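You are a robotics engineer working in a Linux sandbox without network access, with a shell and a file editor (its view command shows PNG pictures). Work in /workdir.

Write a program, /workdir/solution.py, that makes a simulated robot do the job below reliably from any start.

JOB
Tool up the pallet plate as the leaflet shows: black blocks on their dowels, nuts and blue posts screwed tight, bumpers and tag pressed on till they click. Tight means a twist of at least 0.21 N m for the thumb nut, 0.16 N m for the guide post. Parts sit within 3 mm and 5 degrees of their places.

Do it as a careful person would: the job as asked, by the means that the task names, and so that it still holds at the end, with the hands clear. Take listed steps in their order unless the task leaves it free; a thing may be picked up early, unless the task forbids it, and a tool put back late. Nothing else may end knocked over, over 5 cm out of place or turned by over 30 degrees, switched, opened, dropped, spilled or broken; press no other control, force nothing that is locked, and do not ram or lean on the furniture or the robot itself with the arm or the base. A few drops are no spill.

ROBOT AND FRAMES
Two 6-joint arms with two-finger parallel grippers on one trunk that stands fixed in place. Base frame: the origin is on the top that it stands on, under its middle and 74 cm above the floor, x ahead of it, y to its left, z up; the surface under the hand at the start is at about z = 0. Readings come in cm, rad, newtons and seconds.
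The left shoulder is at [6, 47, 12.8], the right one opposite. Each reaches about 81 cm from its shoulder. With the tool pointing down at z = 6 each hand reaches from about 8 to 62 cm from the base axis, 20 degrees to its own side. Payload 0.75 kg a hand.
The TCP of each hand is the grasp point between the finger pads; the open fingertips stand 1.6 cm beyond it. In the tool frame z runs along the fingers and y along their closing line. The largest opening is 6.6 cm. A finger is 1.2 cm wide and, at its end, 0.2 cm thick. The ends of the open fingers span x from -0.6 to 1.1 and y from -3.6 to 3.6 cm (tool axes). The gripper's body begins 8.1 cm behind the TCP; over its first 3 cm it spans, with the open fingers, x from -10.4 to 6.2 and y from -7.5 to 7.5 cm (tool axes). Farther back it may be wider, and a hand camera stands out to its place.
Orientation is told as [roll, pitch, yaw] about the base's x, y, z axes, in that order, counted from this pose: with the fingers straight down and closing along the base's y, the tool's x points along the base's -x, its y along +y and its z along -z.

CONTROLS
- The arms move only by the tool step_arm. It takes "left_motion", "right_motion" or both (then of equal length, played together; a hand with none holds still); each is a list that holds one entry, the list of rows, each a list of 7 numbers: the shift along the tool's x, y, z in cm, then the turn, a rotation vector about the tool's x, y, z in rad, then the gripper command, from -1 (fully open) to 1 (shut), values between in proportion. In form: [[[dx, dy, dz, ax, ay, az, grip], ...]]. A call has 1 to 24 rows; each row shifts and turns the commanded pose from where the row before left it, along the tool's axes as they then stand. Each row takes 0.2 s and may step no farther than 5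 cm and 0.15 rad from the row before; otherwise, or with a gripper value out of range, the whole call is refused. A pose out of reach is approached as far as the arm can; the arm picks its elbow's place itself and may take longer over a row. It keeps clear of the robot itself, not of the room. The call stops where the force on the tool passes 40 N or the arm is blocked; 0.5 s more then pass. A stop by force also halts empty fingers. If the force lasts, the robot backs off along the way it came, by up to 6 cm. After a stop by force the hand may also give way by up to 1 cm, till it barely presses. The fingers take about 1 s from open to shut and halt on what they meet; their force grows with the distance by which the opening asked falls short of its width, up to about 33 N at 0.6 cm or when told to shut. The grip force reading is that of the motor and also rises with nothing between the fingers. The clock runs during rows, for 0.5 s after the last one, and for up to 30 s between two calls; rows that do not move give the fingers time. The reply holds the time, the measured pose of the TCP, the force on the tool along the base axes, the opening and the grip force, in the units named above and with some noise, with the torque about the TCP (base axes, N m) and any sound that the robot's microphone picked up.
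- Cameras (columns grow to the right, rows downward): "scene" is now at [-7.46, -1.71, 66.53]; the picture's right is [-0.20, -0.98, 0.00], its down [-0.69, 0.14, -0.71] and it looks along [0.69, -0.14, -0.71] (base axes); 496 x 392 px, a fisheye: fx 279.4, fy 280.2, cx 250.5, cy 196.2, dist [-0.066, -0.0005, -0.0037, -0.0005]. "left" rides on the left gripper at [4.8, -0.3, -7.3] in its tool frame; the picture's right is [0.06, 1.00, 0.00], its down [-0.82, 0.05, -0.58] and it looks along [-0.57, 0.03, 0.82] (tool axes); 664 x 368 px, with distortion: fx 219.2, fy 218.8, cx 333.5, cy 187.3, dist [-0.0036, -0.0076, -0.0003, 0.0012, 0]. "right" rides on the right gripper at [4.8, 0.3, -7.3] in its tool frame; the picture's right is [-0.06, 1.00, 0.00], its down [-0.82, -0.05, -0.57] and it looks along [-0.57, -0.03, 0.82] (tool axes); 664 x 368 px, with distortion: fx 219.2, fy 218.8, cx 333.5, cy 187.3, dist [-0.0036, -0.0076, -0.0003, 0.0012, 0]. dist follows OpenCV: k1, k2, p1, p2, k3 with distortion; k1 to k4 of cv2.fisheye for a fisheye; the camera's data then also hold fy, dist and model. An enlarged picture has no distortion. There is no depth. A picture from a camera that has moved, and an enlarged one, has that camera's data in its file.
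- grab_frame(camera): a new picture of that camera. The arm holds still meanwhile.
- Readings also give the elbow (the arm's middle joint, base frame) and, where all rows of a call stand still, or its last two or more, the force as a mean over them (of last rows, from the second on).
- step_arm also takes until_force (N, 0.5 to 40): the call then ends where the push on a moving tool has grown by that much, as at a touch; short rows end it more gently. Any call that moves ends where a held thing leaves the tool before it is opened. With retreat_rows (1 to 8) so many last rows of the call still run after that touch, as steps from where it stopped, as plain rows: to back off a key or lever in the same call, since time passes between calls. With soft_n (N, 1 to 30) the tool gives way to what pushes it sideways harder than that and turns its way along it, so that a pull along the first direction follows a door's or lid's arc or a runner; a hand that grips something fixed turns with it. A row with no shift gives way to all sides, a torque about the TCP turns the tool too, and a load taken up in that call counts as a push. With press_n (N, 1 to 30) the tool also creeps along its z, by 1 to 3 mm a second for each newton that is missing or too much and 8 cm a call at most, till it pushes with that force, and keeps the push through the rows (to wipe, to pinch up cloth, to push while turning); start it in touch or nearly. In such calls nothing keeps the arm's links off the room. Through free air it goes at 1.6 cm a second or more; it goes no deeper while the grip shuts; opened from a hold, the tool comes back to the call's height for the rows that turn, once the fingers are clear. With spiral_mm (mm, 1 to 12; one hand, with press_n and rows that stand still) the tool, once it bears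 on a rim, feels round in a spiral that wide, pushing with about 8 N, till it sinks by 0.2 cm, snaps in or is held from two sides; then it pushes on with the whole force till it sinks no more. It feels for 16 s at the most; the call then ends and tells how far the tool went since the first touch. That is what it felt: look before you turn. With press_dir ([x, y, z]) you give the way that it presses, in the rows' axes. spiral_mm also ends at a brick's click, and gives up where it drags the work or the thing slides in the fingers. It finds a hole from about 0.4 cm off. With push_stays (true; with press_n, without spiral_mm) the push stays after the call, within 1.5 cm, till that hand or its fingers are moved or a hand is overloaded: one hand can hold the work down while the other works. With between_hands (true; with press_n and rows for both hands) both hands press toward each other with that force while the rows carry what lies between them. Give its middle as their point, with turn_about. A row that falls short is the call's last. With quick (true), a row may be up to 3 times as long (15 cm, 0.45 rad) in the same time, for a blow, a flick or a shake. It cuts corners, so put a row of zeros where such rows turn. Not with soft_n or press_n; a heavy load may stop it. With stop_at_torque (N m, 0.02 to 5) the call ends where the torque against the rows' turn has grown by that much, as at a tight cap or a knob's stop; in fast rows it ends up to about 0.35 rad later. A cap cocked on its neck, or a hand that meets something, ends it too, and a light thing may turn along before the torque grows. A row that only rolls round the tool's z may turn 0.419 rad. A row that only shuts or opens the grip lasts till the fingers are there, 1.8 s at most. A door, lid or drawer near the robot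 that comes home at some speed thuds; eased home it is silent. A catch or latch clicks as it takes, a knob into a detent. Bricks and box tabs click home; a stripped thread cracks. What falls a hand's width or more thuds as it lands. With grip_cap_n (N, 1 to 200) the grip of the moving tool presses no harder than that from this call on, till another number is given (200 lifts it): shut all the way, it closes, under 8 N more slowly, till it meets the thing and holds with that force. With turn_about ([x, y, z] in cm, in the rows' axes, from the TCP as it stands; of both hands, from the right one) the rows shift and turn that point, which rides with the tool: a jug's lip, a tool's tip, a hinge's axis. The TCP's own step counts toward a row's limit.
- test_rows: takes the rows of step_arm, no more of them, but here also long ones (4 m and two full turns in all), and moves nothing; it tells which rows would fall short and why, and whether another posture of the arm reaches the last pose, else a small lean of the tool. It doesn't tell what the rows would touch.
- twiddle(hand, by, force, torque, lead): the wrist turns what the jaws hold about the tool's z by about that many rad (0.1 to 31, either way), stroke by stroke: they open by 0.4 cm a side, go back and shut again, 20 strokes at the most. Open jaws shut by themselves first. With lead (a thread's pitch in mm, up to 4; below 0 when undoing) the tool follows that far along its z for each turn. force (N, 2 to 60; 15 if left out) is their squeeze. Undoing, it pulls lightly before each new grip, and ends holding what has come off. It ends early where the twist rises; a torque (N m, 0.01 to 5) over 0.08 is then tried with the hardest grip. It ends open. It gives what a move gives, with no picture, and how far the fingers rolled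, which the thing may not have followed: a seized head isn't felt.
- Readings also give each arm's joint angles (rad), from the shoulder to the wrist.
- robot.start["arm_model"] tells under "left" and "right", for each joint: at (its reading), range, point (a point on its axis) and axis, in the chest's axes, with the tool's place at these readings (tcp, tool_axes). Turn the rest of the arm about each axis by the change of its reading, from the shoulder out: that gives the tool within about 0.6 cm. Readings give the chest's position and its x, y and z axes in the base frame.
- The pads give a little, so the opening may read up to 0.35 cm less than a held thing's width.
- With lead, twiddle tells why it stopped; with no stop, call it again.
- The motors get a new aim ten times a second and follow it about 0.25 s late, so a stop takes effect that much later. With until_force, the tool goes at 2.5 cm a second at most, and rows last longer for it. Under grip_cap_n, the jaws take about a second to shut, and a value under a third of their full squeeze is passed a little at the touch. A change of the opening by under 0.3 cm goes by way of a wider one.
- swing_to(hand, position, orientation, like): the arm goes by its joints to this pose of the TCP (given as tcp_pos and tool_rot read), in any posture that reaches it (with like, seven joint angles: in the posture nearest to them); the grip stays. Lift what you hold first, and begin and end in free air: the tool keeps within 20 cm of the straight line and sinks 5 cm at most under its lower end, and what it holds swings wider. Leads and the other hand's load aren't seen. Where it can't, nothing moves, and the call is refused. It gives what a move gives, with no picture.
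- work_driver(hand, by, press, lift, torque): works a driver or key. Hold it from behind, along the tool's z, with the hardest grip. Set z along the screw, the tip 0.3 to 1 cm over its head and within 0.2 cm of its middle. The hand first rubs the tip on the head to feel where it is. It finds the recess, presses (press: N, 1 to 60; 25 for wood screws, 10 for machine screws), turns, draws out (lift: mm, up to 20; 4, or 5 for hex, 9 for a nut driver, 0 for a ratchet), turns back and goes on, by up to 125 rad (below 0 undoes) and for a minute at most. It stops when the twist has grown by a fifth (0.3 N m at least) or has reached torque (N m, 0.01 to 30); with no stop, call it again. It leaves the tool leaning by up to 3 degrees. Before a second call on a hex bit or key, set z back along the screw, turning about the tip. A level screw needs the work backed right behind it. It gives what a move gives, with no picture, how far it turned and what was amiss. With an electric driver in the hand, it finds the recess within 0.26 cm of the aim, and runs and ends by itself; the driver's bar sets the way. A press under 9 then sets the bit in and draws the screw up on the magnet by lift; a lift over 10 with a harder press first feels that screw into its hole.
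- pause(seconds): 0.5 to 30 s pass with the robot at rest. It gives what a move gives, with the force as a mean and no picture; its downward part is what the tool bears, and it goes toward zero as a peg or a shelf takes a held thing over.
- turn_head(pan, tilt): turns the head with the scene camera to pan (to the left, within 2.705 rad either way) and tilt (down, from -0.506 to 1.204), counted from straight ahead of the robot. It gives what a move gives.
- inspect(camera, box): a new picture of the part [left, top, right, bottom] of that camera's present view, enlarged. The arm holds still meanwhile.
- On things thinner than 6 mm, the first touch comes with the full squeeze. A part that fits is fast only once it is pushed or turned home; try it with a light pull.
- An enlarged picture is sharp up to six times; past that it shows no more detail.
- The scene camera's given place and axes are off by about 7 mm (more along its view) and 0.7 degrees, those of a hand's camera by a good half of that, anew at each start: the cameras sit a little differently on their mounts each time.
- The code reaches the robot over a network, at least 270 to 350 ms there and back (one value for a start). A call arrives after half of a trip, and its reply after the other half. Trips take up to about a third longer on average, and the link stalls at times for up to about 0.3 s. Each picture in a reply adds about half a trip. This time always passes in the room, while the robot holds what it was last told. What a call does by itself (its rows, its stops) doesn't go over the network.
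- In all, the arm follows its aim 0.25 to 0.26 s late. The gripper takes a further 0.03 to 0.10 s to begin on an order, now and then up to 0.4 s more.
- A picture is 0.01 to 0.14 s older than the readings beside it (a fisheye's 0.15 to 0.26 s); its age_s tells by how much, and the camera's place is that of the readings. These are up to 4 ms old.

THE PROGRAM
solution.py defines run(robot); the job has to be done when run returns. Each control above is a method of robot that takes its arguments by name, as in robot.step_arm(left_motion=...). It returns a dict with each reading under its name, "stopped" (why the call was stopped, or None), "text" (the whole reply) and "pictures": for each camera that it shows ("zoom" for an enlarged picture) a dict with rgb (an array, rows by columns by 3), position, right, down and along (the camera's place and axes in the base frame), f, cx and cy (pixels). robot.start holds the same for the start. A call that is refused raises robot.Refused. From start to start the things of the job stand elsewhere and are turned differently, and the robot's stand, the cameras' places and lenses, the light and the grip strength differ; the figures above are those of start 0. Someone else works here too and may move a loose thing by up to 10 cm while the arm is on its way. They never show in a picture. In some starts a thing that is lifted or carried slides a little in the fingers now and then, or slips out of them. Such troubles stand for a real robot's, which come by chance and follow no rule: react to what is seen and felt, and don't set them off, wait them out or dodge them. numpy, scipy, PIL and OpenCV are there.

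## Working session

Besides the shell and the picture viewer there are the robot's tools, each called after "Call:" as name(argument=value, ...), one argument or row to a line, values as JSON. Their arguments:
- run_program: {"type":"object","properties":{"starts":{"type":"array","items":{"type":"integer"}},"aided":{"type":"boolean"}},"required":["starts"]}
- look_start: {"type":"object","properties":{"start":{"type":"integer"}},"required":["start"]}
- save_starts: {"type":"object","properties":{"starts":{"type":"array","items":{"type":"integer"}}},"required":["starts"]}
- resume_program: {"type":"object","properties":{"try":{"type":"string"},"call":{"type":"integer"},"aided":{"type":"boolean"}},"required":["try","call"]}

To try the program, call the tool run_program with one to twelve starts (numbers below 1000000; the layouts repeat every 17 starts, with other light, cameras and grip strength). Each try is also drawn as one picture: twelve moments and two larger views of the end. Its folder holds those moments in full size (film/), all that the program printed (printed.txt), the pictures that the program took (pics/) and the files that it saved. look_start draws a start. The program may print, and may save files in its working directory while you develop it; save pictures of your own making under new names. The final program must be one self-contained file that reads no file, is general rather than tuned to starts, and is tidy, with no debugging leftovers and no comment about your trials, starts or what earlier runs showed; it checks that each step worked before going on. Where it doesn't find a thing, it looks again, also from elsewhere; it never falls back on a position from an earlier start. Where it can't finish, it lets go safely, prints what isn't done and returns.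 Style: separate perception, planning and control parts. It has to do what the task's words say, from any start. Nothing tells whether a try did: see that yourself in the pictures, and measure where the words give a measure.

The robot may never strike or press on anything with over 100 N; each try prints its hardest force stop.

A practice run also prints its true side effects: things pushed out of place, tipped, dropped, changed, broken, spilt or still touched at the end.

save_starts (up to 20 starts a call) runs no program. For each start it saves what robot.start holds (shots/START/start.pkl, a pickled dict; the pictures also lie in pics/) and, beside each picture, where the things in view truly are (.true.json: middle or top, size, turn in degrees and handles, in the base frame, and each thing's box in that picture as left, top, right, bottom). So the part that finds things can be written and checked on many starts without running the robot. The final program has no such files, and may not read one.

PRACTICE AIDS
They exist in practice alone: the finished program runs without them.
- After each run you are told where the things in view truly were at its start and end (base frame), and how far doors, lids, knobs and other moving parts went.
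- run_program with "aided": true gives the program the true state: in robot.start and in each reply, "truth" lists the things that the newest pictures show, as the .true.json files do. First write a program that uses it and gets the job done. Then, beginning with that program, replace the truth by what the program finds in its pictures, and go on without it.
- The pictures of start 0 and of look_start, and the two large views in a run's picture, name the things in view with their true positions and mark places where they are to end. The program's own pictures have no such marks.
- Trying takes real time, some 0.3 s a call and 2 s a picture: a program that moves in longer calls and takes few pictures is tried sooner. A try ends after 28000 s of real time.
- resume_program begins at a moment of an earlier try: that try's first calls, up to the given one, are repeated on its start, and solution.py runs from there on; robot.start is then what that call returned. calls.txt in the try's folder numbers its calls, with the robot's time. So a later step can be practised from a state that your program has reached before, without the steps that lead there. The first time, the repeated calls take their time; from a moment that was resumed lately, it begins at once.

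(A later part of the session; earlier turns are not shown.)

```bash
cd /workdir && cat dev/src/90_job.py
```

```text
# ======================================================================================
# The job
# ======================================================================================

@dataclass
class Plan:
    """A grip of a hand on a part, and the planner's method that has found it."""
    worth: float
    grip: np.ndarray = None
    hand: Hand = None
    part: Thing = None
    method: callable = None


class Job:
    """Shares the steps out between the two hands, and mends what goes wrong."""

    TRIES = 10
    TILES = [(42, 42), (42, 14), (42, -14), (42, -42), (14, -33), (14, 0), (14, 33)]

    def __init__(self, robot):
        self.robot = robot  # dbg
        self.world, self.head = World(), Head(robot)
        self.hands = [Hand(Arm(robot, name), self.world) for name in ("left", "right")]
        self.vain_searches = 0

    def use(self, hand):
        """Gets the other hand out of the way."""
        for other in self.hands:
            if other is not hand:
                other.park()
        return hand

    def hand_near(self, place):
        return self.use(min(self.hands, key=lambda hand: np.linalg.norm(hand.arm.chain.shoulder - place)))

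    # Finding things

    def prepare(self):
        """Finds the plate, the leaflet and the parts, and calibrates both arms."""
        world = self.world
        for hand in self.hands:
            hand.arm.swing(hand.arm.joints_for(hand.home))
        world.furnish(self.locate_plate(), [hand.arm.chain.shoulder for hand in self.hands])
        self.locate_leaflet()
        for place in self.TILES:
            self.scan(place, 56)
        for hand in self.hands:
            calibrate(hand.arm, world.plate)
            hand.arm.swing(hand.arm.joints_for(hand.home))
        refit(*(hand.arm.calibration for hand in self.hands))
        for hand in self.hands: print(hand.arm.calibration.values)  # dbg
        self.seek()

    def locate_plate(self):
        for x, y in ((28, 0), (30, 8), (30, -8), (22, 0), (36, 0)):
            view, guess = self.head.look((x, y, 0), 68), upright(x, y, PLATE_TOP)
            fit = find_plate(view, guess, np.array([4, 4, 1.5, 0.01, 0.01, 0.15]), guess, 75)
            print('plate', fit and (round(fit.score, 2), fit.count, twist_of(fit.pose)))  # dbg
            if fit and fit.score > 0.4:
                return upright(*view.on_level(view.project(fit.pose[:3, 3]), PLATE_TOP), yaw_of(fit.pose))
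        raise Setback("the plate is not to be seen")

    def locate_leaflet(self):
        plate = self.world.plate
        fits = (find_leaflet(self.head.look(apply(plate, (24, y, 8)), 76), plate) for y in (0, 10, -10))
        fit = next((fit for fit in fits if fit.score > 0.4), None)
        if fit is None:
            raise Setback("the leaflet is not to be seen")
        stand = fit.pose @ inverse(SHEET)
        self.world.fixtures += [Thing("leaflet", fit.pose), Thing("leaflet stand", upright(*stand[:2, 3], 0, yaw_of(stand)))]

    def scan(self, place, span):
        view = self.head.look((*place[:2], 0), span)
        keep('tile', view)  # dbg
        self.world.note(find_parts(view, self.world))

    def seek(self):
        """Looks for the parts that are missing, beginning where one was lost: with the head, with the
        hands where the head cannot see, with the head more closely, and with the hands everywhere."""
        world, eye = self.world, self.head.lens.eye
        print('   seek', world.missing(), [(p.kind, p.place.round()) for p in world.parts if world.shortfall(p.kind) < 0], self.robot.t)  # dbg
        last_seen = world.last_seen()[:1]
        origin = (last_seen or [world.fixture("post holder").place])[0]
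        spots, tiles = (world.spots(step, origin) for step in (3, 16))
        spots = spots[~hidden(eye, spots + (0, 0, 2.5), placed(world.fixtures), -0.1)]
        self.seek_by_head(last_seen, 40)
        self.seek_by_hand(spots[np.linalg.norm(spots - origin, axis=1) < 12 * len(last_seen)])
        self.seek_by_head(self.TILES * len(last_seen), 56)
        self.seek_by_hand(spots[hidden(eye, spots + (0, 0, 1), placed(world.parts), 0.5)], 4)
        self.seek_by_head(tiles, 32)
        self.seek_by_hand(spots)
        if world.missing():
            self.vain_searches += 1
            world.widen_search()
        print('   sought', world.missing(), self.robot.t)  # dbg

    def seek_by_head(self, places, span):
        for place in places:
            if self.world.missing():
                self.use(None)
                self.scan(place, span)

    def seek_by_hand(self, spots, most_looks=99):
        world = self.world
        for _ in range(most_looks):
            if not len(spots) or not world.missing():
                break
            spot, spots = spots[0], spots[1:]
            try:
                hand = self.hand_near(spot)
                view = hand.look_round(spot, hand.planner().bearing(spot), 18)
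            except Setback:
                spots = spots[np.linalg.norm(spots - spot, axis=1) > 5]
                continue
            shown = view.sees(view.project(spots), 30) & ~hidden(view.eye, spots + (0, 0, 1), placed(world.parts), 1)
            spots = spots[~shown | (np.linalg.norm(spots - spot, axis=1) > 14)]

    # Bringing a part to hand

    def choose(self, parts, method):
        """The best hand, part and grip by one of the planner's methods."""
        plans = [Plan(*options[0], hand, part, method) for hand in self.hands for part in parts
                 if (options := method(hand.planner(part), part.pose))]
        return max(plans, key=lambda plan: plan.worth, default=Plan(-np.inf))

    def pick_up(self, plan):
        """Looks at the part from close by, plans the grip anew and takes it."""
        hand, part = self.use(plan.hand), plan.part
        hand.locate(part, plan.grip)
        for worth, grip in plan.method(hand.planner(part), part.pose):
            if worth > min(plan.worth, Planner.AMPLE) - 0.8 and hand.can_take(part, grip):
                print('   plan', hand.arm.hand, part.kind, part.place.round(1), round(plan.worth, 2), round(worth, 2), twist_of(grip @ TOOL_DOWN).round(2), 'barred', len(part.barred_grips))  # dbg
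                hand.take(part, grip)
                return hand
        raise Setback("it is harder to get at than it seemed")

    def examine_all(self):
        """Settles how each part stands that may have fallen, or strikes it off."""
        for part in [part for part in self.world.parts if part.doubtful]:
            with suppress(Setback):
                self.hand_near(part.place).examine(part)
            if part.doubtful:
                self.world.lose(part)

    def find(self, kind):
        """The loose parts of a kind to go for: one that has fallen or stands on the plate, or else all."""
        world = self.world
        self.examine_all()
        for _ in range(6):
            if world.shortfall(kind) > 0 and self.vain_searches < 3:
                self.seek()
                self.examine_all()
        parts = world.loose(kind)
        if not parts:
            raise DeadEnd(f"the {kind} is not to be found")
        return [part for part in parts if part.has_fallen or world.level(part.place) >= PLATE_TOP][:1] or parts

    def fetch(self, kind, seat):
        """Returns a hand that holds a part of this kind and can bring it to the seat. If need be, the
        part is first stood up or moved to a better spot, or a neighbour is taken out of the way."""
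        for moves in range(8):
            parts = self.find(kind)
            if np.ptp(parts[0].shape.hull[:, :2], axis=0).min() > OPEN:
                raise DeadEnd(f"the {kind} lies so that the fingers cannot span it")
            onward = self.choose(parts, partial(Planner.onward_grips, seat=seat))
            relay = self.choose(parts, Planner.any_grips) if onward.worth < 0.3 else onward
            print('   fetch', kind, [(p.stance, p.place.round(1)) for p in parts], round(onward.worth, 2), round(relay.worth, 2))  # dbg
            if max(relay.worth, onward.worth) < -1.6:
                self.clear_way(parts[0])
            elif relay.worth > onward.worth + 1 + 0.3 * moves:
                print('   relay')  # dbg
                self.set_aside(self.pick_up(relay), seat)
            elif onward.part.stance == UPRIGHT:
                return self.pick_up(onward)
            else:
                hand = self.pick_up(onward)
                hand.turn_up()
                self.set_aside(hand, seat)
        raise Setback("no hand can bring it to its seat")

    def clear_way(self, part):
        """Moves the loose neighbour that hinders most."""
        def hindrance(other):
            return min(other.shape.height, 10) + other.shape.radius + 5 - part.apart(other)

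        print('   clear way')  # dbg
        for other in sorted(self.world.parts, key=hindrance, reverse=True):
            if other is not part and not other.mounted and hindrance(other) > 0:
                plan = self.choose([other], Planner.any_grips)
                if plan.worth > -1:
                    return self.set_aside(self.pick_up(plan), self.world.next_seat(other.kind))
        part.failed_grips.clear()
        raise Setback("no hand can take it")

    def set_aside(self, hand, seat):
        """Has a hand stand its part on a free spot, if it can on one from which it is easily mounted."""
        planner, takers = hand.planner(), [taker.planner(hand.part) for taker in self.hands]
        takers = [taker for taker in takers if taker.posture(taker.facing(seat)) is not None]
        options, tried = [], []
        for spot in planner.free_spots((16, 0)):
            if any(unlikeness(spot, other) < 1 for other in tried) or planner.posture(planner.facing(raised(spot, 6))) is None:
                continue
            tried.append(spot)
            if seating := planner.seating(inverse(hand.grasp), spot, min(hand.part.handling.period, np.pi)):
                worths = [worth for taker in takers for worth, _ in taker.onward_grips(seating[1], seat)]
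                options.append((min(seating[0], max(worths, default=-9)), seating[1]))
                if options[-1][0] > Planner.AMPLE or len(options) > 20:
                    break
        if not options:
            hand.let_go()
            raise Setback("there is no free spot for it")
        hand.put_down(best_of(options)[1])

    # Getting through the steps

    def recover(self):
        """Leaves both hands empty."""
        for hand in self.hands:
            if hand.part and self.world.is_on_thread(hand.part):
                hand.release()
            elif hand.part and hand.has_lost_hold():
                hand.withdraw()
            elif hand.part:
                hand.lift_off()
                self.set_aside(hand, self.world.next_seat(hand.part.kind))

    def persist(self, task, tries):
        """Tries a task till it works out, whatever goes wrong in it."""
        for _ in range(tries):
            try:
                self.recover()
                task()
                return True
            except Exception as trouble:
                print(f"A setback: {trouble}.")
                if not isinstance(trouble, Setback): print(traceback.format_exc())  # dbg
                dump(self)  # dbg
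                if isinstance(trouble, DeadEnd):
                    break
        return False

    def work(self):
        """Takes the leaflet's steps in their order, as far as they work out."""
        if not self.persist(self.prepare, 2):
            return
        for kind, place in STEPS:
            seat = self.world.plate @ place
            print('==', kind, seat[:3, 3], 't', self.robot.t)  # dbg
            dump(self)  # dbg
            if not self.persist(lambda: self.fetch(kind, seat).mount(seat), self.TRIES):
                return

    def finish(self):
        """Stands down whatever is still held, and takes the hands clear."""
        for hand in self.hands:
            if hand.part and not self.persist(self.recover, 2):
                with suppress(Setback):
                    hand.let_go()
        if self.world.plate is not None:
            self.persist(lambda: self.use(None), 3)


def run(robot):
    job = Job(robot)
    job.work()
    job.finish()
    undone = job.world.undone()
    print("Not done: " + ", ".join(kind for kind, _ in undone) + "." if undone else "The plate is tooled up.")
```

```bash
cd /workdir && cp -r dev/src dev/src_031 && grep -n "def outline" -A 28 solution.py | head -60; grep -n "import" solution.py; grep -n "dbg\|traceback\|keep(\|dump(" solution.py
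```

```text
185:    def outline(self, eye, spacing):
186-        """Points on the edges that an eye sees, with the edges' directions."""
187-        spacing = 1.15 ** round(np.log(spacing) / np.log(1.15))
188-        ring, tangent, below, above, crease = self.rings(spacing)
189-        below, above = (np.sum((eye - ring) * normal, axis=1) > 0 for normal in (below, above))
190-        seen = np.where(crease, below | above, below ^ above)
191-        points, tangents = [ring[seen]], [tangent[seen]]
192-        corners = np.sign(COMPASS) * self.core + self.at
193-        for low, high, (out, up) in zip(self.profile, self.profile[1:], self.faces[1:]):
194-            if steps := min(int(np.hypot(*(high - low)) / spacing), 30):
195-                facing = out * (np.sum((eye[:2] - corners) * COMPASS, axis=1) - low[0]) + up * (eye[2] - low[1])
196-                for k in np.flatnonzero(facing[1:] * facing[:-1] < 0):
197-                    start, end = (np.append(corners[k] + r * COMPASS[k], z) for r, z in (low, high))
198-                    points.append(start + ((np.arange(steps) + 0.5) / steps)[:, None] * (end - start))
199-                    tangents.append(np.tile(unit(end - start), (steps, 1)))
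200-        return np.concatenate(points), np.concatenate(tangents)
201-
202-    def hides(self, eye, points, margin):
203-        """Which points lie behind the body, grown by the margin."""
204-        hidden = np.zeros(len(points), bool)
205-        rays = points - eye
206-        share = np.clip(rays @ (self.middle - eye) / np.sum(rays * rays, axis=1), 0, 1)
207-        near = np.linalg.norm(eye + share[:, None] * rays - self.middle, axis=1) < self.reach + margin + 0.1
208-        if near.any():
209-            room = self.planes[:, 3] + margin - self.planes[:, :3] @ eye
210-            rate = rays[near] @ self.planes[:, :3].T
211-            limit = room / np.where(np.abs(rate) < 1e-9, 1e-9, rate)
212-            enter = np.where(rate < 0, limit, 0).max(axis=1)
213-            leave = np.where(rate >= 0, limit, 1).min(axis=1)
--
262:    def outline(self, eye, focal, pixels):
263-        """Visible edge points about so many pixels apart, their directions, and their owners."""
264-        points, tangents, owners = [], [], []
265-        for index, piece in enumerate(self.solids + self.marks + self.underneath):
266-            if piece in self.solids or (piece in self.marks) == (eye[2] > piece.middle[2]):
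267-                piece_points, piece_tangents = piece.outline(eye, pixels * np.linalg.norm(eye - piece.middle) / focal)
268-                points.append(piece_points)
269-                tangents.append(piece_tangents)
270-                owners.append(np.full(len(piece_points), index))
271-        points, tangents, owners = np.vstack(points), np.vstack(tangents), np.concatenate(owners)
272-        seen = np.ones(len(points), bool)
273-        for index, solid in enumerate(self.solids):
274-            seen[owners != index] &= ~solid.hides(eye, points[owners != index], -0.02)
275-        return points[seen], tangents[seen], owners[seen]
276-
277-    def hides(self, eye, points, margin):
278-        return np.any([solid.hides(eye, points, margin) for solid in self.solids], axis=0)
279-
280-    def distance(self, points):
281-        return np.min([solid.distance(points) for solid in self.solids], axis=0)
282-
283-
284-class Tipped(Shape):
285-    """A shape that is spun about its axis and then tipped over toward +x, each by quarter turns.
286-    The origin lies under its middle; `inner` is the pose that the upright shape has."""
287-
288-    def __init__(self, shape, spins, tips):
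289-        self.shape = shape
290-        turn = pose_of(turn=(0, tips * np.pi / 2, 0)) @ upright(0, 0, 0, spins * np.pi / 2)
--
11:import itertools
12:import re
13:from contextlib import suppress
14:from dataclasses import dataclass, field, replace
15:from functools import cache, cached_property, partial
17:import cv2
18:import numpy as np
19:from scipy.optimize import least_squares
20:from scipy.spatial.transform import Rotation
```

Call:
run_program(
  starts=[100,101,102,103,104,105,106,107,108,109],
)

```text
start 100: the program ran to its end; ended at 1410 s after 760 calls; force stops 0; side effects: none; picture: runs/031_start100/film.png
truly, at the start (base frame, cm): long nest bar middle [24.5, 46.8, 1.1], turned -21.0 degrees; locating pin middle [41.5, 40.9, 2.2], turned 89.0 degrees; low stop block middle [7.8, -13.7, 1.8], turned 43.0 degrees; short nest bar middle [12.3, 26.7, 1.1], turned 161.0 degrees; locating pin middle [31.6, 26.4, 2.2], turned 18.0 degrees; low stop block middle [59.4, -26.3, 1.8], turned 135.0 degrees; tall rest block middle [13.0, 0.5, 4.8], turned 102.0 degrees; thumb nut middle [23.2, 24.1, 0.8], turned 166.0 degrees; thumb nut middle [48.6, 38.3, 0.8], turned -91.0 degrees; guide post middle [37.5, -25.4, 7.7], turned -90.0 degrees; guide post middle [37.5, -32.6, 7.7], turned -90.0 degrees; corner bumper middle [24.2, -36.9, 1.0], turned -142.0 degrees; corner bumper middle [52.7, -22.6, 1.0], turned 29.0 degrees; corner bumper middle [9.4, -23.2, 1.0], turned -151.0 degrees; corner bumper middle [19.5, -45.3, 1.0], turned 72.0 degrees; data tag middle [26.4, 35.1, 0.6], turned -31.0 degrees
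truly, at the end (base frame, cm): long nest bar middle [29.5, 12.2, 2.3], turned -90.0 degrees; locating pin middle [24.0, 12.2, 4.0], turned 13.0 degrees; low stop block middle [37.1, -10.5, 3.0], turned -90.0 degrees; short nest bar middle [29.5, 4.8, 2.3], turned -90.0 degrees; locating pin middle [33.9, 4.8, 4.0], turned 61.0 degrees; low stop block middle [21.9, -10.5, 3.0], turned -90.0 degrees; tall rest block middle [29.5, -12.5, 6.0], turned 0.0 degrees; thumb nut middle [29.5, 12.2, 4.1], turned 115.0 degrees; thumb nut middle [29.5, 4.8, 4.1], turned -144.0 degrees; guide post middle [26.2, -3.5, 8.1], turned -105.0 degrees; guide post middle [32.8, -3.5, 8.1], turned -113.0 degrees; corner bumper middle [37.9, 17.4, 2.2], turned 112.0 degrees; corner bumper middle [37.9, -17.4, 2.2], turned -134.0 degrees; corner bumper middle [21.1, 17.4, 2.2], turned -16.0 degrees; corner bumper middle [21.1, -17.4, 2.2], turned -122.0 degrees; data tag middle [21.6, 0.3, 1.8], turned 179.0 degrees
The tag has clicked home.
The bumper has clicked home.
The bumper has clicked home.
The bumper has clicked home.
The bumper has clicked home.
The long bar is in its place.
The short bar is in its place.
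The nut is tightened to 0.32 N m.
The nut is in its place.
The nut is tightened to 0.37 N m.
The nut is in its place.
The pin is in its place.
The pin is in its place.
The low block is in its place.
The low block is in its place.
The tall block is in its place.
The post is tightened to 0.28 N m.
The post is in its place.
The post is tightened to 0.27 N m.
The post is in its place.
The plate is tooled up.

start 101: the program ran to its end; ended at 1413 s after 759 calls; force stops 0; side effects: none; picture: runs/031_start101/film.png
truly, at the start (base frame, cm): long nest bar middle [43.0, 15.1, 1.1], turned 178.0 degrees; low stop block middle [20.6, -46.2, 1.8], turned -63.0 degrees; short nest bar middle [14.5, 30.4, 1.1], turned 49.0 degrees; locating pin middle [33.4, 58.8, 2.2], turned 103.0 degrees; low stop block middle [15.4, -9.6, 1.8], turned -174.0 degrees; tall rest block middle [49.3, -28.3, 4.8], turned 5.0 degrees; thumb nut middle [32.5, 29.8, 0.8], turned -123.0 degrees; thumb nut middle [28.4, 55.0, 0.8], turned 114.0 degrees; guide post middle [37.5, -20.4, 7.7], turned -90.0 degrees; guide post middle [37.5, -27.6, 7.7], turned -90.0 degrees; corner bumper middle [0.4, -10.1, 1.0], turned -78.0 degrees; corner bumper middle [48.2, -36.5, 1.0], turned -146.0 degrees; corner bumper middle [23.8, -21.2, 1.0], turned -38.0 degrees; corner bumper middle [31.7, -23.2, 1.0], turned 8.0 degrees; data tag middle [31.0, 44.6, 0.6], turned 179.0 degrees; leaflet middle [61.0, 4.6, 13.3], turned -91.0 degrees
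truly, at the end (base frame, cm): long nest bar middle [29.5, 17.2, 2.3], turned -90.0 degrees; low stop block middle [21.9, -5.5, 3.0], turned -90.0 degrees; short nest bar middle [29.5, 9.8, 2.3], turned -90.0 degrees; locating pin middle [33.9, 9.8, 4.0], turned 89.0 degrees; low stop block middle [37.1, -5.5, 3.0], turned -90.0 degrees; tall rest block middle [29.5, -7.5, 6.0], turned 0.0 degrees; thumb nut middle [29.5, 9.8, 4.1], turned -161.0 degrees; thumb nut middle [29.5, 17.2, 4.1], turned -1.0 degrees; guide post middle [26.2, 1.5, 8.1], turned 16.0 degrees; guide post middle [32.8, 1.5, 8.1], turned -117.0 degrees; corner bumper middle [21.1, -12.4, 2.2], turned -78.0 degrees; corner bumper middle [21.1, 22.4, 2.2], turned -100.0 degrees; corner bumper middle [37.9, 22.4, 2.2], turned -81.0 degrees; corner bumper middle [37.9, -12.4, 2.2], turned -112.0 degrees; data tag middle [21.6, 5.3, 1.8], turned -1.0 degrees; stock box middle [66.0, 52.6, 9.0], turned -87.0 degrees
The tag has clicked home.
The bumper has clicked home.
The bumper has clicked home.
The bumper has clicked home.
The bumper has clicked home.
The long bar is in its place.
The short bar is in its place.
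The nut is tightened to 0.37 N m.
The nut is in its place.
The nut is tightened to 0.35 N m.
The nut is in its place.
The pin is in its place.
The pin is in its place.
The low block is in its place.
The low block is in its place.
The tall block is in its place.
The post is tightened to 0.34 N m.
The post is in its place.
The post is tightened to 0.38 N m.
The post is in its place.
The plate is tooled up.

start 102: the program ran to its end; ended at 1574 s after 825 calls; force stops 0; side effects: none; picture: runs/031_start102/film.png
truly, at the start (base frame, cm): long nest bar middle [11.1, -3.2, 1.1], turned -165.0 degrees; locating pin middle [11.9, 34.6, 2.2], turned 131.0 degrees; low stop block middle [19.8, -51.9, 1.8], turned 21.0 degrees; short nest bar middle [24.2, 27.8, 1.1], turned -94.0 degrees; locating pin middle [50.7, 19.7, 2.2], turned -44.0 degrees; low stop block middle [29.0, -49.3, 1.8], turned -167.0 degrees; tall rest block middle [14.8, -19.4, 4.8], turned 83.0 degrees; thumb nut middle [13.6, 21.6, 0.8], turned 3.0 degrees; thumb nut middle [32.7, 37.8, 0.8], turned 32.0 degrees; guide post middle [37.5, -30.4, 7.7], turned -90.0 degrees; guide post middle [37.5, -37.6, 7.7], turned -90.0 degrees; corner bumper middle [26.0, -36.5, 1.0], turned 146.0 degrees; corner bumper middle [20.8, -28.0, 1.0], turned -56.0 degrees; corner bumper middle [29.4, -27.1, 1.0], turned -55.0 degrees; data tag middle [41.1, 36.3, 0.6], turned 96.0 degrees; leaflet middle [52.8, -5.3, 13.3], turned -97.0 degrees
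truly, at the end (base frame, cm): long nest bar middle [29.5, 7.2, 2.3], turned -90.0 degrees; low stop block middle [21.9, -15.5, 3.0], turned 90.0 degrees; short nest bar middle [29.5, -0.2, 2.3], turned -90.0 degrees; locating pin middle [33.9, -0.2, 4.0], turned -88.0 degrees; low stop block middle [37.1, -15.5, 3.0], turned -90.0 degrees; tall rest block middle [29.5, -17.5, 6.0], turned 0.0 degrees; thumb nut middle [29.5, 7.2, 4.1], turned -36.0 degrees; thumb nut middle [29.5, -0.2, 4.1], turned -4.0 degrees; guide post middle [26.2, -8.5, 8.1], turned -105.0 degrees; guide post middle [32.8, -8.5, 8.1], turned -111.0 degrees; corner bumper middle [37.9, 12.4, 2.2], turned 14.0 degrees; corner bumper middle [37.9, -22.4, 2.2], turned 79.0 degrees; corner bumper middle [21.1, -22.4, 2.2], turned 125.0 degrees; corner bumper middle [21.1, 12.4, 2.2], turned 45.0 degrees; data tag middle [21.6, -4.7, 1.8], turned -25.0 degrees; stock box middle [66.0, 42.6, 9.0], turned -87.0 degrees
The tag has clicked home.
The bumper has clicked home.
The bumper has clicked home.
The bumper has clicked home.
The bumper has clicked home.
The long bar is in its place.
The short bar is in its place.
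The nut is tightened to 0.28 N m.
The nut is in its place.
The nut is tightened to 0.32 N m.
The nut is in its place.
The pin is in its place.
The pin is in its place.
The low block is in its place.
The low block is in its place.
The tall block is in its place.
The post is tightened to 0.35 N m.
The post is in its place.
The post is tightened to 0.32 N m.
The post is in its place.
The plate is tooled up.

start 103: the program ran to its end; ended at 1447 s after 808 calls; force stops 0; side effects: none; picture: runs/031_start103/film.png
truly, at the start (base frame, cm): long nest bar middle [19.2, 24.6, 1.1], turned -65.0 degrees; locating pin middle [36.1, 23.2, 2.2], turned -65.0 degrees; low stop block middle [11.9, -18.5, 1.8], turned -125.0 degrees; short nest bar middle [29.4, 37.5, 1.1], turned 148.0 degrees; low stop block middle [29.3, -33.2, 1.8], turned 109.0 degrees; tall rest block middle [20.0, -40.9, 4.8], turned -156.0 degrees; thumb nut middle [11.6, 7.5, 0.8], turned 0.0 degrees; thumb nut middle [51.6, 39.1, 0.8], turned 62.0 degrees; guide post middle [37.5, -25.4, 7.7], turned -90.0 degrees; guide post middle [37.5, -32.6, 7.7], turned -90.0 degrees; corner bumper middle [17.3, -27.5, 1.0], turned -74.0 degrees; corner bumper middle [43.9, -21.0, 1.0], turned 145.0 degrees; corner bumper middle [7.4, -25.5, 1.0], turned -155.0 degrees; corner bumper middle [46.0, -36.6, 1.0], turned 24.0 degrees; data tag middle [19.2, 38.0, 0.6], turned -39.0 degrees; leaflet middle [58.6, 1.4, 13.3], turned -93.0 degrees
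truly, at the end (base frame, cm): long nest bar middle [29.5, 12.2, 2.3], turned -90.0 degrees; locating pin middle [24.0, 12.2, 4.0], turned -50.0 degrees; low stop block middle [37.1, -10.5, 3.0], turned -90.0 degrees; short nest bar middle [29.5, 4.8, 2.3], turned -90.0 degrees; low stop block middle [21.9, -10.5, 3.0], turned 90.0 degrees; tall rest block middle [29.5, -12.5, 6.0], turned 180.0 degrees; thumb nut middle [29.5, 4.8, 4.1], turned -37.0 degrees; thumb nut middle [29.5, 12.2, 4.1], turned 23.0 degrees; guide post middle [26.2, -3.5, 8.1], turned -104.0 degrees; guide post middle [32.8, -3.5, 8.1], turned -115.0 degrees; corner bumper middle [21.1, 17.4, 2.2], turned 136.0 degrees; corner bumper middle [21.1, -17.4, 2.2], turned 16.0 degrees; corner bumper middle [37.9, 17.4, 2.2], turned -124.0 degrees; corner bumper middle [37.9, -17.4, 2.2], turned 73.0 degrees; data tag middle [21.6, 0.3, 1.8], turned 172.0 degrees; stock box middle [66.0, 47.6, 9.0], turned -87.0 degrees
The tag has clicked home.
A setback: it is not where it was seen.
The bumper has clicked home.
The bumper has clicked home.
The bumper has clicked home.
The bumper has clicked home.
The long bar is in its place.
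A setback: it has slipped in the fingers.
The short bar is in its place.
The nut is tightened to 0.39 N m.
The nut is in its place.
The nut is tightened to 0.37 N m.
The nut is in its place.
The pin is in its place.
The pin is in its place.
The low block is in its place.
The low block is in its place.
The tall block is in its place.
The post is tightened to 0.24 N m.
The post is in its place.
The post is tightened to 0.32 N m.
The post is in its place.
The plate is tooled up.

start 104: the program ran to its end; ended at 1441 s after 745 calls; force stops 0; side effects: none; picture: runs/031_start104/film.png
truly, at the start (base frame, cm): long nest bar middle [21.4, 35.7, 1.1], turned -124.0 degrees; locating pin middle [36.8, 40.8, 2.2], turned 89.0 degrees; low stop block middle [39.0, -44.0, 1.8], turned -88.0 degrees; short nest bar middle [48.0, 41.5, 1.1], turned 81.0 degrees; locating pin middle [2.2, 17.7, 2.2], turned 54.0 degrees; low stop block middle [13.7, -33.7, 1.8], turned 161.0 degrees; tall rest block middle [12.8, -23.6, 4.8], turned -17.0 degrees; thumb nut middle [36.4, 49.2, 0.8], turned 60.0 degrees; thumb nut middle [40.0, 17.9, 0.8], turned -180.0 degrees; guide post middle [32.5, -20.4, 7.7], turned -90.0 degrees; guide post middle [32.5, -27.6, 7.7], turned -90.0 degrees; corner bumper middle [22.4, -22.3, 1.0], turned 114.0 degrees; corner bumper middle [39.7, -28.3, 1.0], turned 175.0 degrees; corner bumper middle [28.5, -46.4, 1.0], turned -63.0 degrees; corner bumper middle [39.1, -2.1, 1.0], turned -74.0 degrees; data tag middle [23.5, 46.3, 0.6], turned 19.0 degrees
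truly, at the end (base frame, cm): long nest bar middle [24.5, 17.2, 2.3], turned -90.0 degrees; locating pin middle [28.9, 9.8, 4.0], turned 30.0 degrees; low stop block middle [32.1, -5.5, 3.0], turned -90.0 degrees; short nest bar middle [24.5, 9.8, 2.3], turned -90.0 degrees; low stop block middle [16.9, -5.5, 3.0], turned -90.0 degrees; tall rest block middle [24.5, -7.5, 6.0], turned -180.0 degrees; thumb nut middle [24.5, 17.2, 4.1], turned -52.0 degrees; thumb nut middle [24.5, 9.8, 4.1], turned -83.0 degrees; guide post middle [21.2, 1.5, 8.1], turned 18.0 degrees; guide post middle [27.8, 1.5, 8.1], turned -120.0 degrees; corner bumper middle [16.1, -12.4, 2.2], turned 115.0 degrees; corner bumper middle [32.9, -12.4, 2.2], turned 161.0 degrees; corner bumper middle [16.1, 22.4, 2.2], turned 86.0 degrees; corner bumper middle [32.9, 22.4, 2.2], turned -105.0 degrees; data tag middle [16.6, 5.3, 1.8], turned -161.0 degrees; stock box middle [61.0, 52.6, 9.0], turned -87.0 degrees
The tag has clicked home.
The bumper has clicked home.
The bumper has clicked home.
The bumper has clicked home.
The bumper has clicked home.
The long bar is in its place.
The short bar is in its place.
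The nut is tightened to 0.35 N m.
The nut is in its place.
The nut is tightened to 0.36 N m.
The nut is in its place.
The pin is in its place.
The pin is in its place.
The low block is in its place.
The low block is in its place.
The tall block is in its place.
The post is tightened to 0.49 N m.
The post is in its place.
The post is tightened to 0.28 N m.
The post is in its place.
The plate is tooled up.

start 105: the program ran to its end; ended at 1318 s after 744 calls; force stops 0; side effects: none; picture: runs/031_start105/film.png
truly, at the start (base frame, cm): long nest bar middle [22.5, 34.7, 1.1], turned -38.0 degrees; low stop block middle [37.1, -45.0, 1.8], turned -91.0 degrees; short nest bar middle [23.3, 55.1, 1.1], turned 77.0 degrees; locating pin middle [32.3, 33.6, 2.2], turned 93.0 degrees; low stop block middle [30.8, -22.8, 1.8], turned 54.0 degrees; tall rest block middle [14.5, -15.0, 4.8], turned 63.0 degrees; thumb nut middle [50.4, 26.7, 0.8], turned -136.0 degrees; thumb nut middle [7.4, 28.4, 0.8], turned 105.0 degrees; guide post middle [37.5, -20.4, 7.7], turned -90.0 degrees; guide post middle [37.5, -27.6, 7.7], turned -90.0 degrees; corner bumper middle [10.7, 2.9, 1.0], turned -133.0 degrees; corner bumper middle [10.8, -30.4, 1.0], turned -123.0 degrees; corner bumper middle [25.1, -25.7, 1.0], turned 132.0 degrees; corner bumper middle [18.9, -42.2, 1.0], turned -147.0 degrees; data tag middle [52.9, 40.2, 0.6], turned 159.0 degrees; leaflet middle [58.6, -0.9, 13.3], turned -85.0 degrees
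truly, at the end (base frame, cm): long nest bar middle [29.5, 17.2, 2.3], turned -90.0 degrees; low stop block middle [37.1, -5.5, 3.0], turned -90.0 degrees; short nest bar middle [29.5, 9.9, 2.3], turned -89.0 degrees; locating pin middle [24.0, 17.2, 4.0], turned 47.0 degrees; low stop block middle [21.9, -5.5, 3.0], turned -90.0 degrees; tall rest block middle [29.5, -7.5, 6.0], turned 0.0 degrees; thumb nut middle [29.5, 9.8, 4.1], turned 33.0 degrees; thumb nut middle [29.5, 17.2, 4.1], turned 81.0 degrees; guide post middle [26.2, 1.5, 8.1], turned 6.0 degrees; guide post middle [32.8, 1.5, 8.1], turned -120.0 degrees; corner bumper middle [37.9, -12.4, 2.2], turned -138.0 degrees; corner bumper middle [21.1, 22.4, 2.2], turned -154.0 degrees; corner bumper middle [21.1, -12.4, 2.2], turned 152.0 degrees; data tag middle [21.6, 5.3, 1.8], turned 24.0 degrees; stock box middle [66.0, 52.6, 9.0], turned -87.0 degrees; stock box middle [66.0, 53.0, 3.0], turned -92.0 degrees
The tag has clicked home.
The bumper has clicked home.
The bumper has clicked home.
The bumper has clicked home.
The bumper has clicked home.
A setback: it is not where it was seen.
The long bar is in its place.
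The short bar is in its place.
The nut is tightened to 0.45 N m.
The nut is in its place.
The nut is tightened to 0.38 N m.
The nut is in its place.
The pin is in its place.
The pin is in its place.
The low block is in its place.
The low block is in its place.
The tall block is in its place.
The post is tightened to 0.27 N m.
The post is in its place.
The post is tightened to 0.28 N m.
The post is in its place.
The plate is tooled up.

start 106: the program ran to its end; ended at 1460 s after 806 calls; force stops 0; side effects: none; picture: runs/031_start106/film.png
truly, at the start (base frame, cm): long nest bar middle [22.1, 35.2, 1.1], turned 0.0 degrees; locating pin middle [47.2, 40.0, 2.2], turned 149.0 degrees; low stop block middle [9.7, -1.4, 1.8], turned -167.0 degrees; short nest bar middle [23.4, 51.2, 1.1], turned -121.0 degrees; locating pin middle [47.6, 35.7, 2.2], turned -56.0 degrees; low stop block middle [17.0, -21.6, 1.8], turned 55.0 degrees; tall rest block middle [26.3, -38.9, 4.8], turned 92.0 degrees; thumb nut middle [43.2, 25.5, 0.8], turned -156.0 degrees; thumb nut middle [33.0, 54.6, 0.8], turned 135.0 degrees; guide post middle [37.5, -20.4, 7.7], turned -90.0 degrees; guide post middle [37.5, -27.6, 7.7], turned -90.0 degrees; corner bumper middle [44.2, -32.9, 1.0], turned 93.0 degrees; corner bumper middle [20.0, -31.9, 1.0], turned -138.0 degrees; corner bumper middle [24.7, -26.2, 1.0], turned 126.0 degrees; corner bumper middle [11.9, -36.5, 1.0], turned -12.0 degrees; data tag middle [42.1, 50.7, 0.6], turned 29.0 degrees
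truly, at the end (base frame, cm): long nest bar middle [29.5, 17.1, 2.3], turned -89.0 degrees; low stop block middle [21.9, -5.5, 3.0], turned -90.0 degrees; short nest bar middle [29.5, 9.8, 2.3], turned -90.0 degrees; locating pin middle [24.0, 17.1, 4.0], turned -69.0 degrees; low stop block middle [37.1, -5.5, 3.0], turned 90.0 degrees; tall rest block middle [29.5, -7.5, 6.0], turned 0.0 degrees; thumb nut middle [29.5, 9.8, 4.1], turned 136.0 degrees; thumb nut middle [29.5, 17.2, 4.1], turned 9.0 degrees; guide post middle [26.2, 1.5, 8.1], turned 13.0 degrees; guide post middle [32.8, 1.5, 8.1], turned -116.0 degrees; corner bumper middle [21.1, 22.4, 2.2], turned -146.0 degrees; corner bumper middle [37.9, -12.4, 2.2], turned 157.0 degrees; corner bumper middle [37.9, 22.4, 2.2], turned 64.0 degrees; corner bumper middle [21.1, -12.4, 2.2], turned 32.0 degrees; data tag middle [21.6, 5.3, 1.8], turned -150.0 degrees; stock box middle [66.0, 52.6, 9.0], turned -87.0 degrees
The tag has clicked home.
The bumper has clicked home.
The bumper has clicked home.
The bumper has clicked home.
The bumper is in its place.
The long bar is in its place.
The short bar is in its place.
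The nut is tightened to 0.32 N m.
The nut is in its place.
The nut is tightened to 0.33 N m.
The nut is in its place.
The pin is in its place.
The pin is in its place.
The low block is in its place.
The low block is in its place.
The tall block is in its place.
The post is tightened to 0.31 N m.
The post is in its place.
The post is tightened to 0.28 N m.
The post is in its place.
The plate is tooled up.

start 107: the program ran to its end; ended at 1364 s after 759 calls; force stops 0; side effects: none; picture: runs/031_start107/film.png
truly, at the start (base frame, cm): long nest bar middle [6.5, 14.7, 1.1], turned 94.0 degrees; locating pin middle [43.4, 17.9, 2.2], turned 127.0 degrees; low stop block middle [10.1, -11.9, 1.8], turned -147.0 degrees; short nest bar middle [16.5, 34.7, 1.1], turned -137.0 degrees; locating pin middle [24.8, 29.9, 2.2], turned -108.0 degrees; low stop block middle [42.3, -9.2, 1.8], turned -10.0 degrees; tall rest block middle [51.8, -34.8, 4.8], turned -71.0 degrees; thumb nut middle [26.4, 48.1, 0.8], turned 75.0 degrees; thumb nut middle [49.4, 44.3, 0.8], turned -61.0 degrees; guide post middle [37.5, -20.4, 7.7], turned -90.0 degrees; guide post middle [37.5, -27.6, 7.7], turned -90.0 degrees; corner bumper middle [20.9, -36.4, 1.0], turned 66.0 degrees; corner bumper middle [25.9, -42.4, 1.0], turned 37.0 degrees; corner bumper middle [37.4, -34.5, 1.0], turned -169.0 degrees; corner bumper middle [43.7, -49.3, 1.0], turned 66.0 degrees; data tag middle [47.6, 30.0, 0.6], turned 5.0 degrees
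truly, at the end (base frame, cm): long nest bar middle [29.5, 17.2, 2.3], turned -90.0 degrees; locating pin middle [33.9, 9.9, 4.0], turned -68.0 degrees; low stop block middle [37.1, -5.5, 3.0], turned -90.0 degrees; short nest bar middle [29.5, 9.8, 2.3], turned -89.0 degrees; locating pin middle [24.0, 17.3, 4.0], turned -133.0 degrees; low stop block middle [21.9, -5.5, 3.0], turned -90.0 degrees; tall rest block middle [29.5, -7.5, 6.0], turned 0.0 degrees; thumb nut middle [29.5, 17.2, 4.1], turned -37.0 degrees; thumb nut middle [29.5, 9.8, 4.1], turned -68.0 degrees; guide post middle [26.2, 1.5, 8.1], turned -120.0 degrees; guide post middle [32.8, 1.5, 8.1], turned -118.0 degrees; corner bumper middle [37.9, 22.4, 2.2], turned 34.0 degrees; corner bumper middle [21.1, 22.4, 2.2], turned -83.0 degrees; corner bumper middle [21.1, -12.4, 2.2], turned -167.0 degrees; corner bumper middle [37.9, -12.4, 2.2], turned 129.0 degrees; data tag middle [21.6, 5.3, 1.8], turned -176.0 degrees
The tag has clicked home.
The bumper has clicked home.
The bumper has clicked home.
The bumper has clicked home.
The bumper has clicked home.
The long bar is in its place.
The short bar is in its place.
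The nut is tightened to 0.33 N m.
The nut is in its place.
The nut is tightened to 0.33 N m.
The nut is in its place.
The pin is in its place.
The pin is in its place.
The low block is in its place.
The low block is in its place.
The tall block is in its place.
The post is tightened to 0.27 N m.
The post is in its place.
The post is tightened to 0.54 N m.
The post is in its place.
The plate is tooled up.

start 108: the program ran to its end; ended at 2013 s after 1110 calls; force stops 0; side effects: none; picture: runs/031_start108/film.png
truly, at the start (base frame, cm): long nest bar middle [22.8, 50.3, 1.1], turned 32.0 degrees; low stop block middle [27.4, -21.0, 1.8], turned -9.0 degrees; short nest bar middle [11.9, 29.7, 1.1], turned -156.0 degrees; locating pin middle [44.6, 47.0, 2.2], turned 83.0 degrees; low stop block middle [20.0, -18.5, 1.8], turned -105.0 degrees; tall rest block middle [47.4, -25.2, 4.8], turned 109.0 degrees; thumb nut middle [60.7, 30.3, 0.8], turned -142.0 degrees; thumb nut middle [39.0, 54.2, 0.8], turned -15.0 degrees; guide post middle [37.5, -20.4, 7.7], turned -90.0 degrees; guide post middle [37.5, -27.6, 7.7], turned -90.0 degrees; corner bumper middle [28.0, -29.2, 1.0], turned 176.0 degrees; corner bumper middle [41.7, -34.7, 1.0], turned 171.0 degrees; corner bumper middle [43.6, -10.3, 1.0], turned -112.0 degrees; corner bumper middle [21.5, -25.9, 1.0], turned 148.0 degrees; data tag middle [33.1, 30.7, 0.6], turned 119.0 degrees; leaflet middle [59.9, 3.9, 13.3], turned -86.0 degrees
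truly, at the end (base frame, cm): long nest bar middle [29.5, 17.2, 2.3], turned -90.0 degrees; locating pin middle [33.9, 9.8, 4.0], turned 114.0 degrees; low stop block middle [37.1, -5.5, 3.0], turned -90.0 degrees; short nest bar middle [29.5, 9.8, 2.3], turned -90.0 degrees; locating pin middle [24.0, 17.2, 4.0], turned 8.0 degrees; low stop block middle [21.9, -5.5, 3.0], turned -90.0 degrees; tall rest block middle [29.5, -7.5, 6.0], turned 0.0 degrees; thumb nut middle [29.5, 9.8, 4.1], turned -10.0 degrees; thumb nut middle [29.5, 17.2, 4.1], turned -145.0 degrees; guide post middle [26.2, 1.5, 8.1], turned 15.0 degrees; guide post middle [32.8, 1.5, 8.1], turned -118.0 degrees; corner bumper middle [21.1, 22.4, 2.2], turned -79.0 degrees; corner bumper middle [21.1, -12.4, 2.2], turned 59.0 degrees; corner bumper middle [37.9, -12.4, 2.2], turned -65.0 degrees; corner bumper middle [37.9, 22.4, 2.2], turned 134.0 degrees; data tag middle [21.6, 5.3, 1.8], turned -62.0 degrees
The tag has clicked home.
The bumper has clicked home.
The bumper has clicked home.
The bumper has clicked home.
The bumper has clicked home.
The long bar is in its place.
The short bar is in its place.
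The nut is tightened to 0.44 N m.
The nut is in its place.
The nut is tightened to 0.35 N m.
The nut is in its place.
The pin is in its place.
The pin is in its place.
The low block is in its place.
The low block is in its place.
The tall block is in its place.
The post is tightened to 0.29 N m.
The post is in its place.
The post is tightened to 0.52 N m.
The post is in its place.
The plate is tooled up.

start 109: the program ran to its end; ended at 1440 s after 778 calls; force stops 0; side effects: none; picture: runs/031_start109/film.png
truly, at the start (base frame, cm): long nest bar middle [36.4, 18.6, 1.1], turned -104.0 degrees; locating pin middle [49.4, 27.2, 2.2], turned -25.0 degrees; low stop block middle [33.7, -45.3, 1.8], turned -172.0 degrees; short nest bar middle [27.6, 31.9, 1.1], turned 170.0 degrees; low stop block middle [51.3, -30.8, 1.8], turned -149.0 degrees; tall rest block middle [4.5, -31.3, 4.8], turned -153.0 degrees; thumb nut middle [18.0, 21.8, 0.8], turned 48.0 degrees; thumb nut middle [39.3, 36.4, 0.8], turned 104.0 degrees; guide post middle [37.5, -30.4, 7.7], turned -90.0 degrees; guide post middle [37.5, -37.6, 7.7], turned -90.0 degrees; corner bumper middle [45.2, -43.1, 1.0], turned 161.0 degrees; corner bumper middle [30.8, -57.4, 1.0], turned 86.0 degrees; corner bumper middle [20.3, -35.7, 1.0], turned -43.0 degrees; corner bumper middle [50.9, -23.5, 1.0], turned -74.0 degrees; data tag middle [16.2, 37.9, 0.6], turned 95.0 degrees; leaflet middle [57.0, 1.1, 13.3], turned -94.0 degrees
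truly, at the end (base frame, cm): long nest bar middle [29.5, 7.2, 2.3], turned -90.0 degrees; locating pin middle [33.9, -0.2, 4.0], turned -129.0 degrees; low stop block middle [21.9, -15.5, 3.0], turned 90.0 degrees; short nest bar middle [29.5, -0.2, 2.3], turned -90.0 degrees; low stop block middle [37.1, -15.5, 3.0], turned -90.0 degrees; tall rest block middle [29.5, -17.5, 6.0], turned 0.0 degrees; thumb nut middle [29.5, 7.2, 4.1], turned 13.0 degrees; thumb nut middle [29.5, -0.2, 4.1], turned 50.0 degrees; guide post middle [26.2, -8.5, 8.1], turned -105.0 degrees; guide post middle [32.8, -8.5, 8.1], turned -117.0 degrees; corner bumper middle [37.9, -22.4, 2.2], turned -122.0 degrees; corner bumper middle [21.1, 12.4, 2.2], turned 82.0 degrees; corner bumper middle [37.9, 12.4, 2.2], turned -117.0 degrees; corner bumper middle [21.1, -22.4, 2.2], turned -90.0 degrees; data tag middle [21.6, -4.7, 1.8], turned -39.0 degrees; stock box middle [66.0, 42.6, 9.0], turned -87.0 degrees
The tag has clicked home.
The bumper has clicked home.
The bumper has clicked home.
The bumper has clicked home.
The bumper has clicked home.
The long bar is in its place.
The short bar is in its place.
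The nut is tightened to 0.25 N m.
The nut is in its place.
The nut is tightened to 0.41 N m.
The nut is in its place.
The pin is in its place.
The pin is in its place.
The low block is in its place.
The low block is in its place.
The tall block is in its place.
The post is tightened to 0.28 N m.
The post is in its place.
The post is tightened to 0.44 N m.
The post is in its place.
The plate is tooled up.
```

```bash
cd /workdir && ls runs/031_start105 runs/031_start105/film && cat dev/mont.py
```

```text
runs/031_start105:
calls.txt
film
film.png
pics
printed.txt
solution.py

runs/031_start105/film:
00_0s.png
01_36s.png
02_89s.png
03_143s.png
04_206s.png
05_290s.png
06_461s.png
07_638s.png
08_792s.png
09_934s.png
10_1158s.png
11_1318s.png
import sys,cv2,numpy as np
def mont(files,out,cols=3,scale=1.0):
    ims=[cv2.imread(f) if isinstance(f,str) else f for f in files]
    h=max(i.shape[0] for i in ims); w=max(i.shape[1] for i in ims)
    rows=(len(ims)+cols-1)//cols
    M=np.zeros((rows*h,cols*w,3),np.uint8)
    for k,i in enumerate(ims):
        M[(k//cols)*h:(k//cols)*h+i.shape[0],(k%cols)*w:(k%cols)*w+i.shape[1]]=i
        if isinstance(files[k],str):
            cv2.putText(M,'/'.join(files[k].split('/')[-3:]).replace('/pics',''),((k%cols)*w+3,(k//cols)*h+12),0,0.4,(0,255,255),1)
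    if scale!=1: M=cv2.resize(M,None,fx=scale,fy=scale,interpolation=cv2.INTER_CUBIC if scale>1 else cv2.INTER_AREA)
    cv2.imwrite(out,M)
if __name__=='__main__':
    mont(sys.argv[4:],sys.argv[1],int(sys.argv[2]),float(sys.argv[3]))
```

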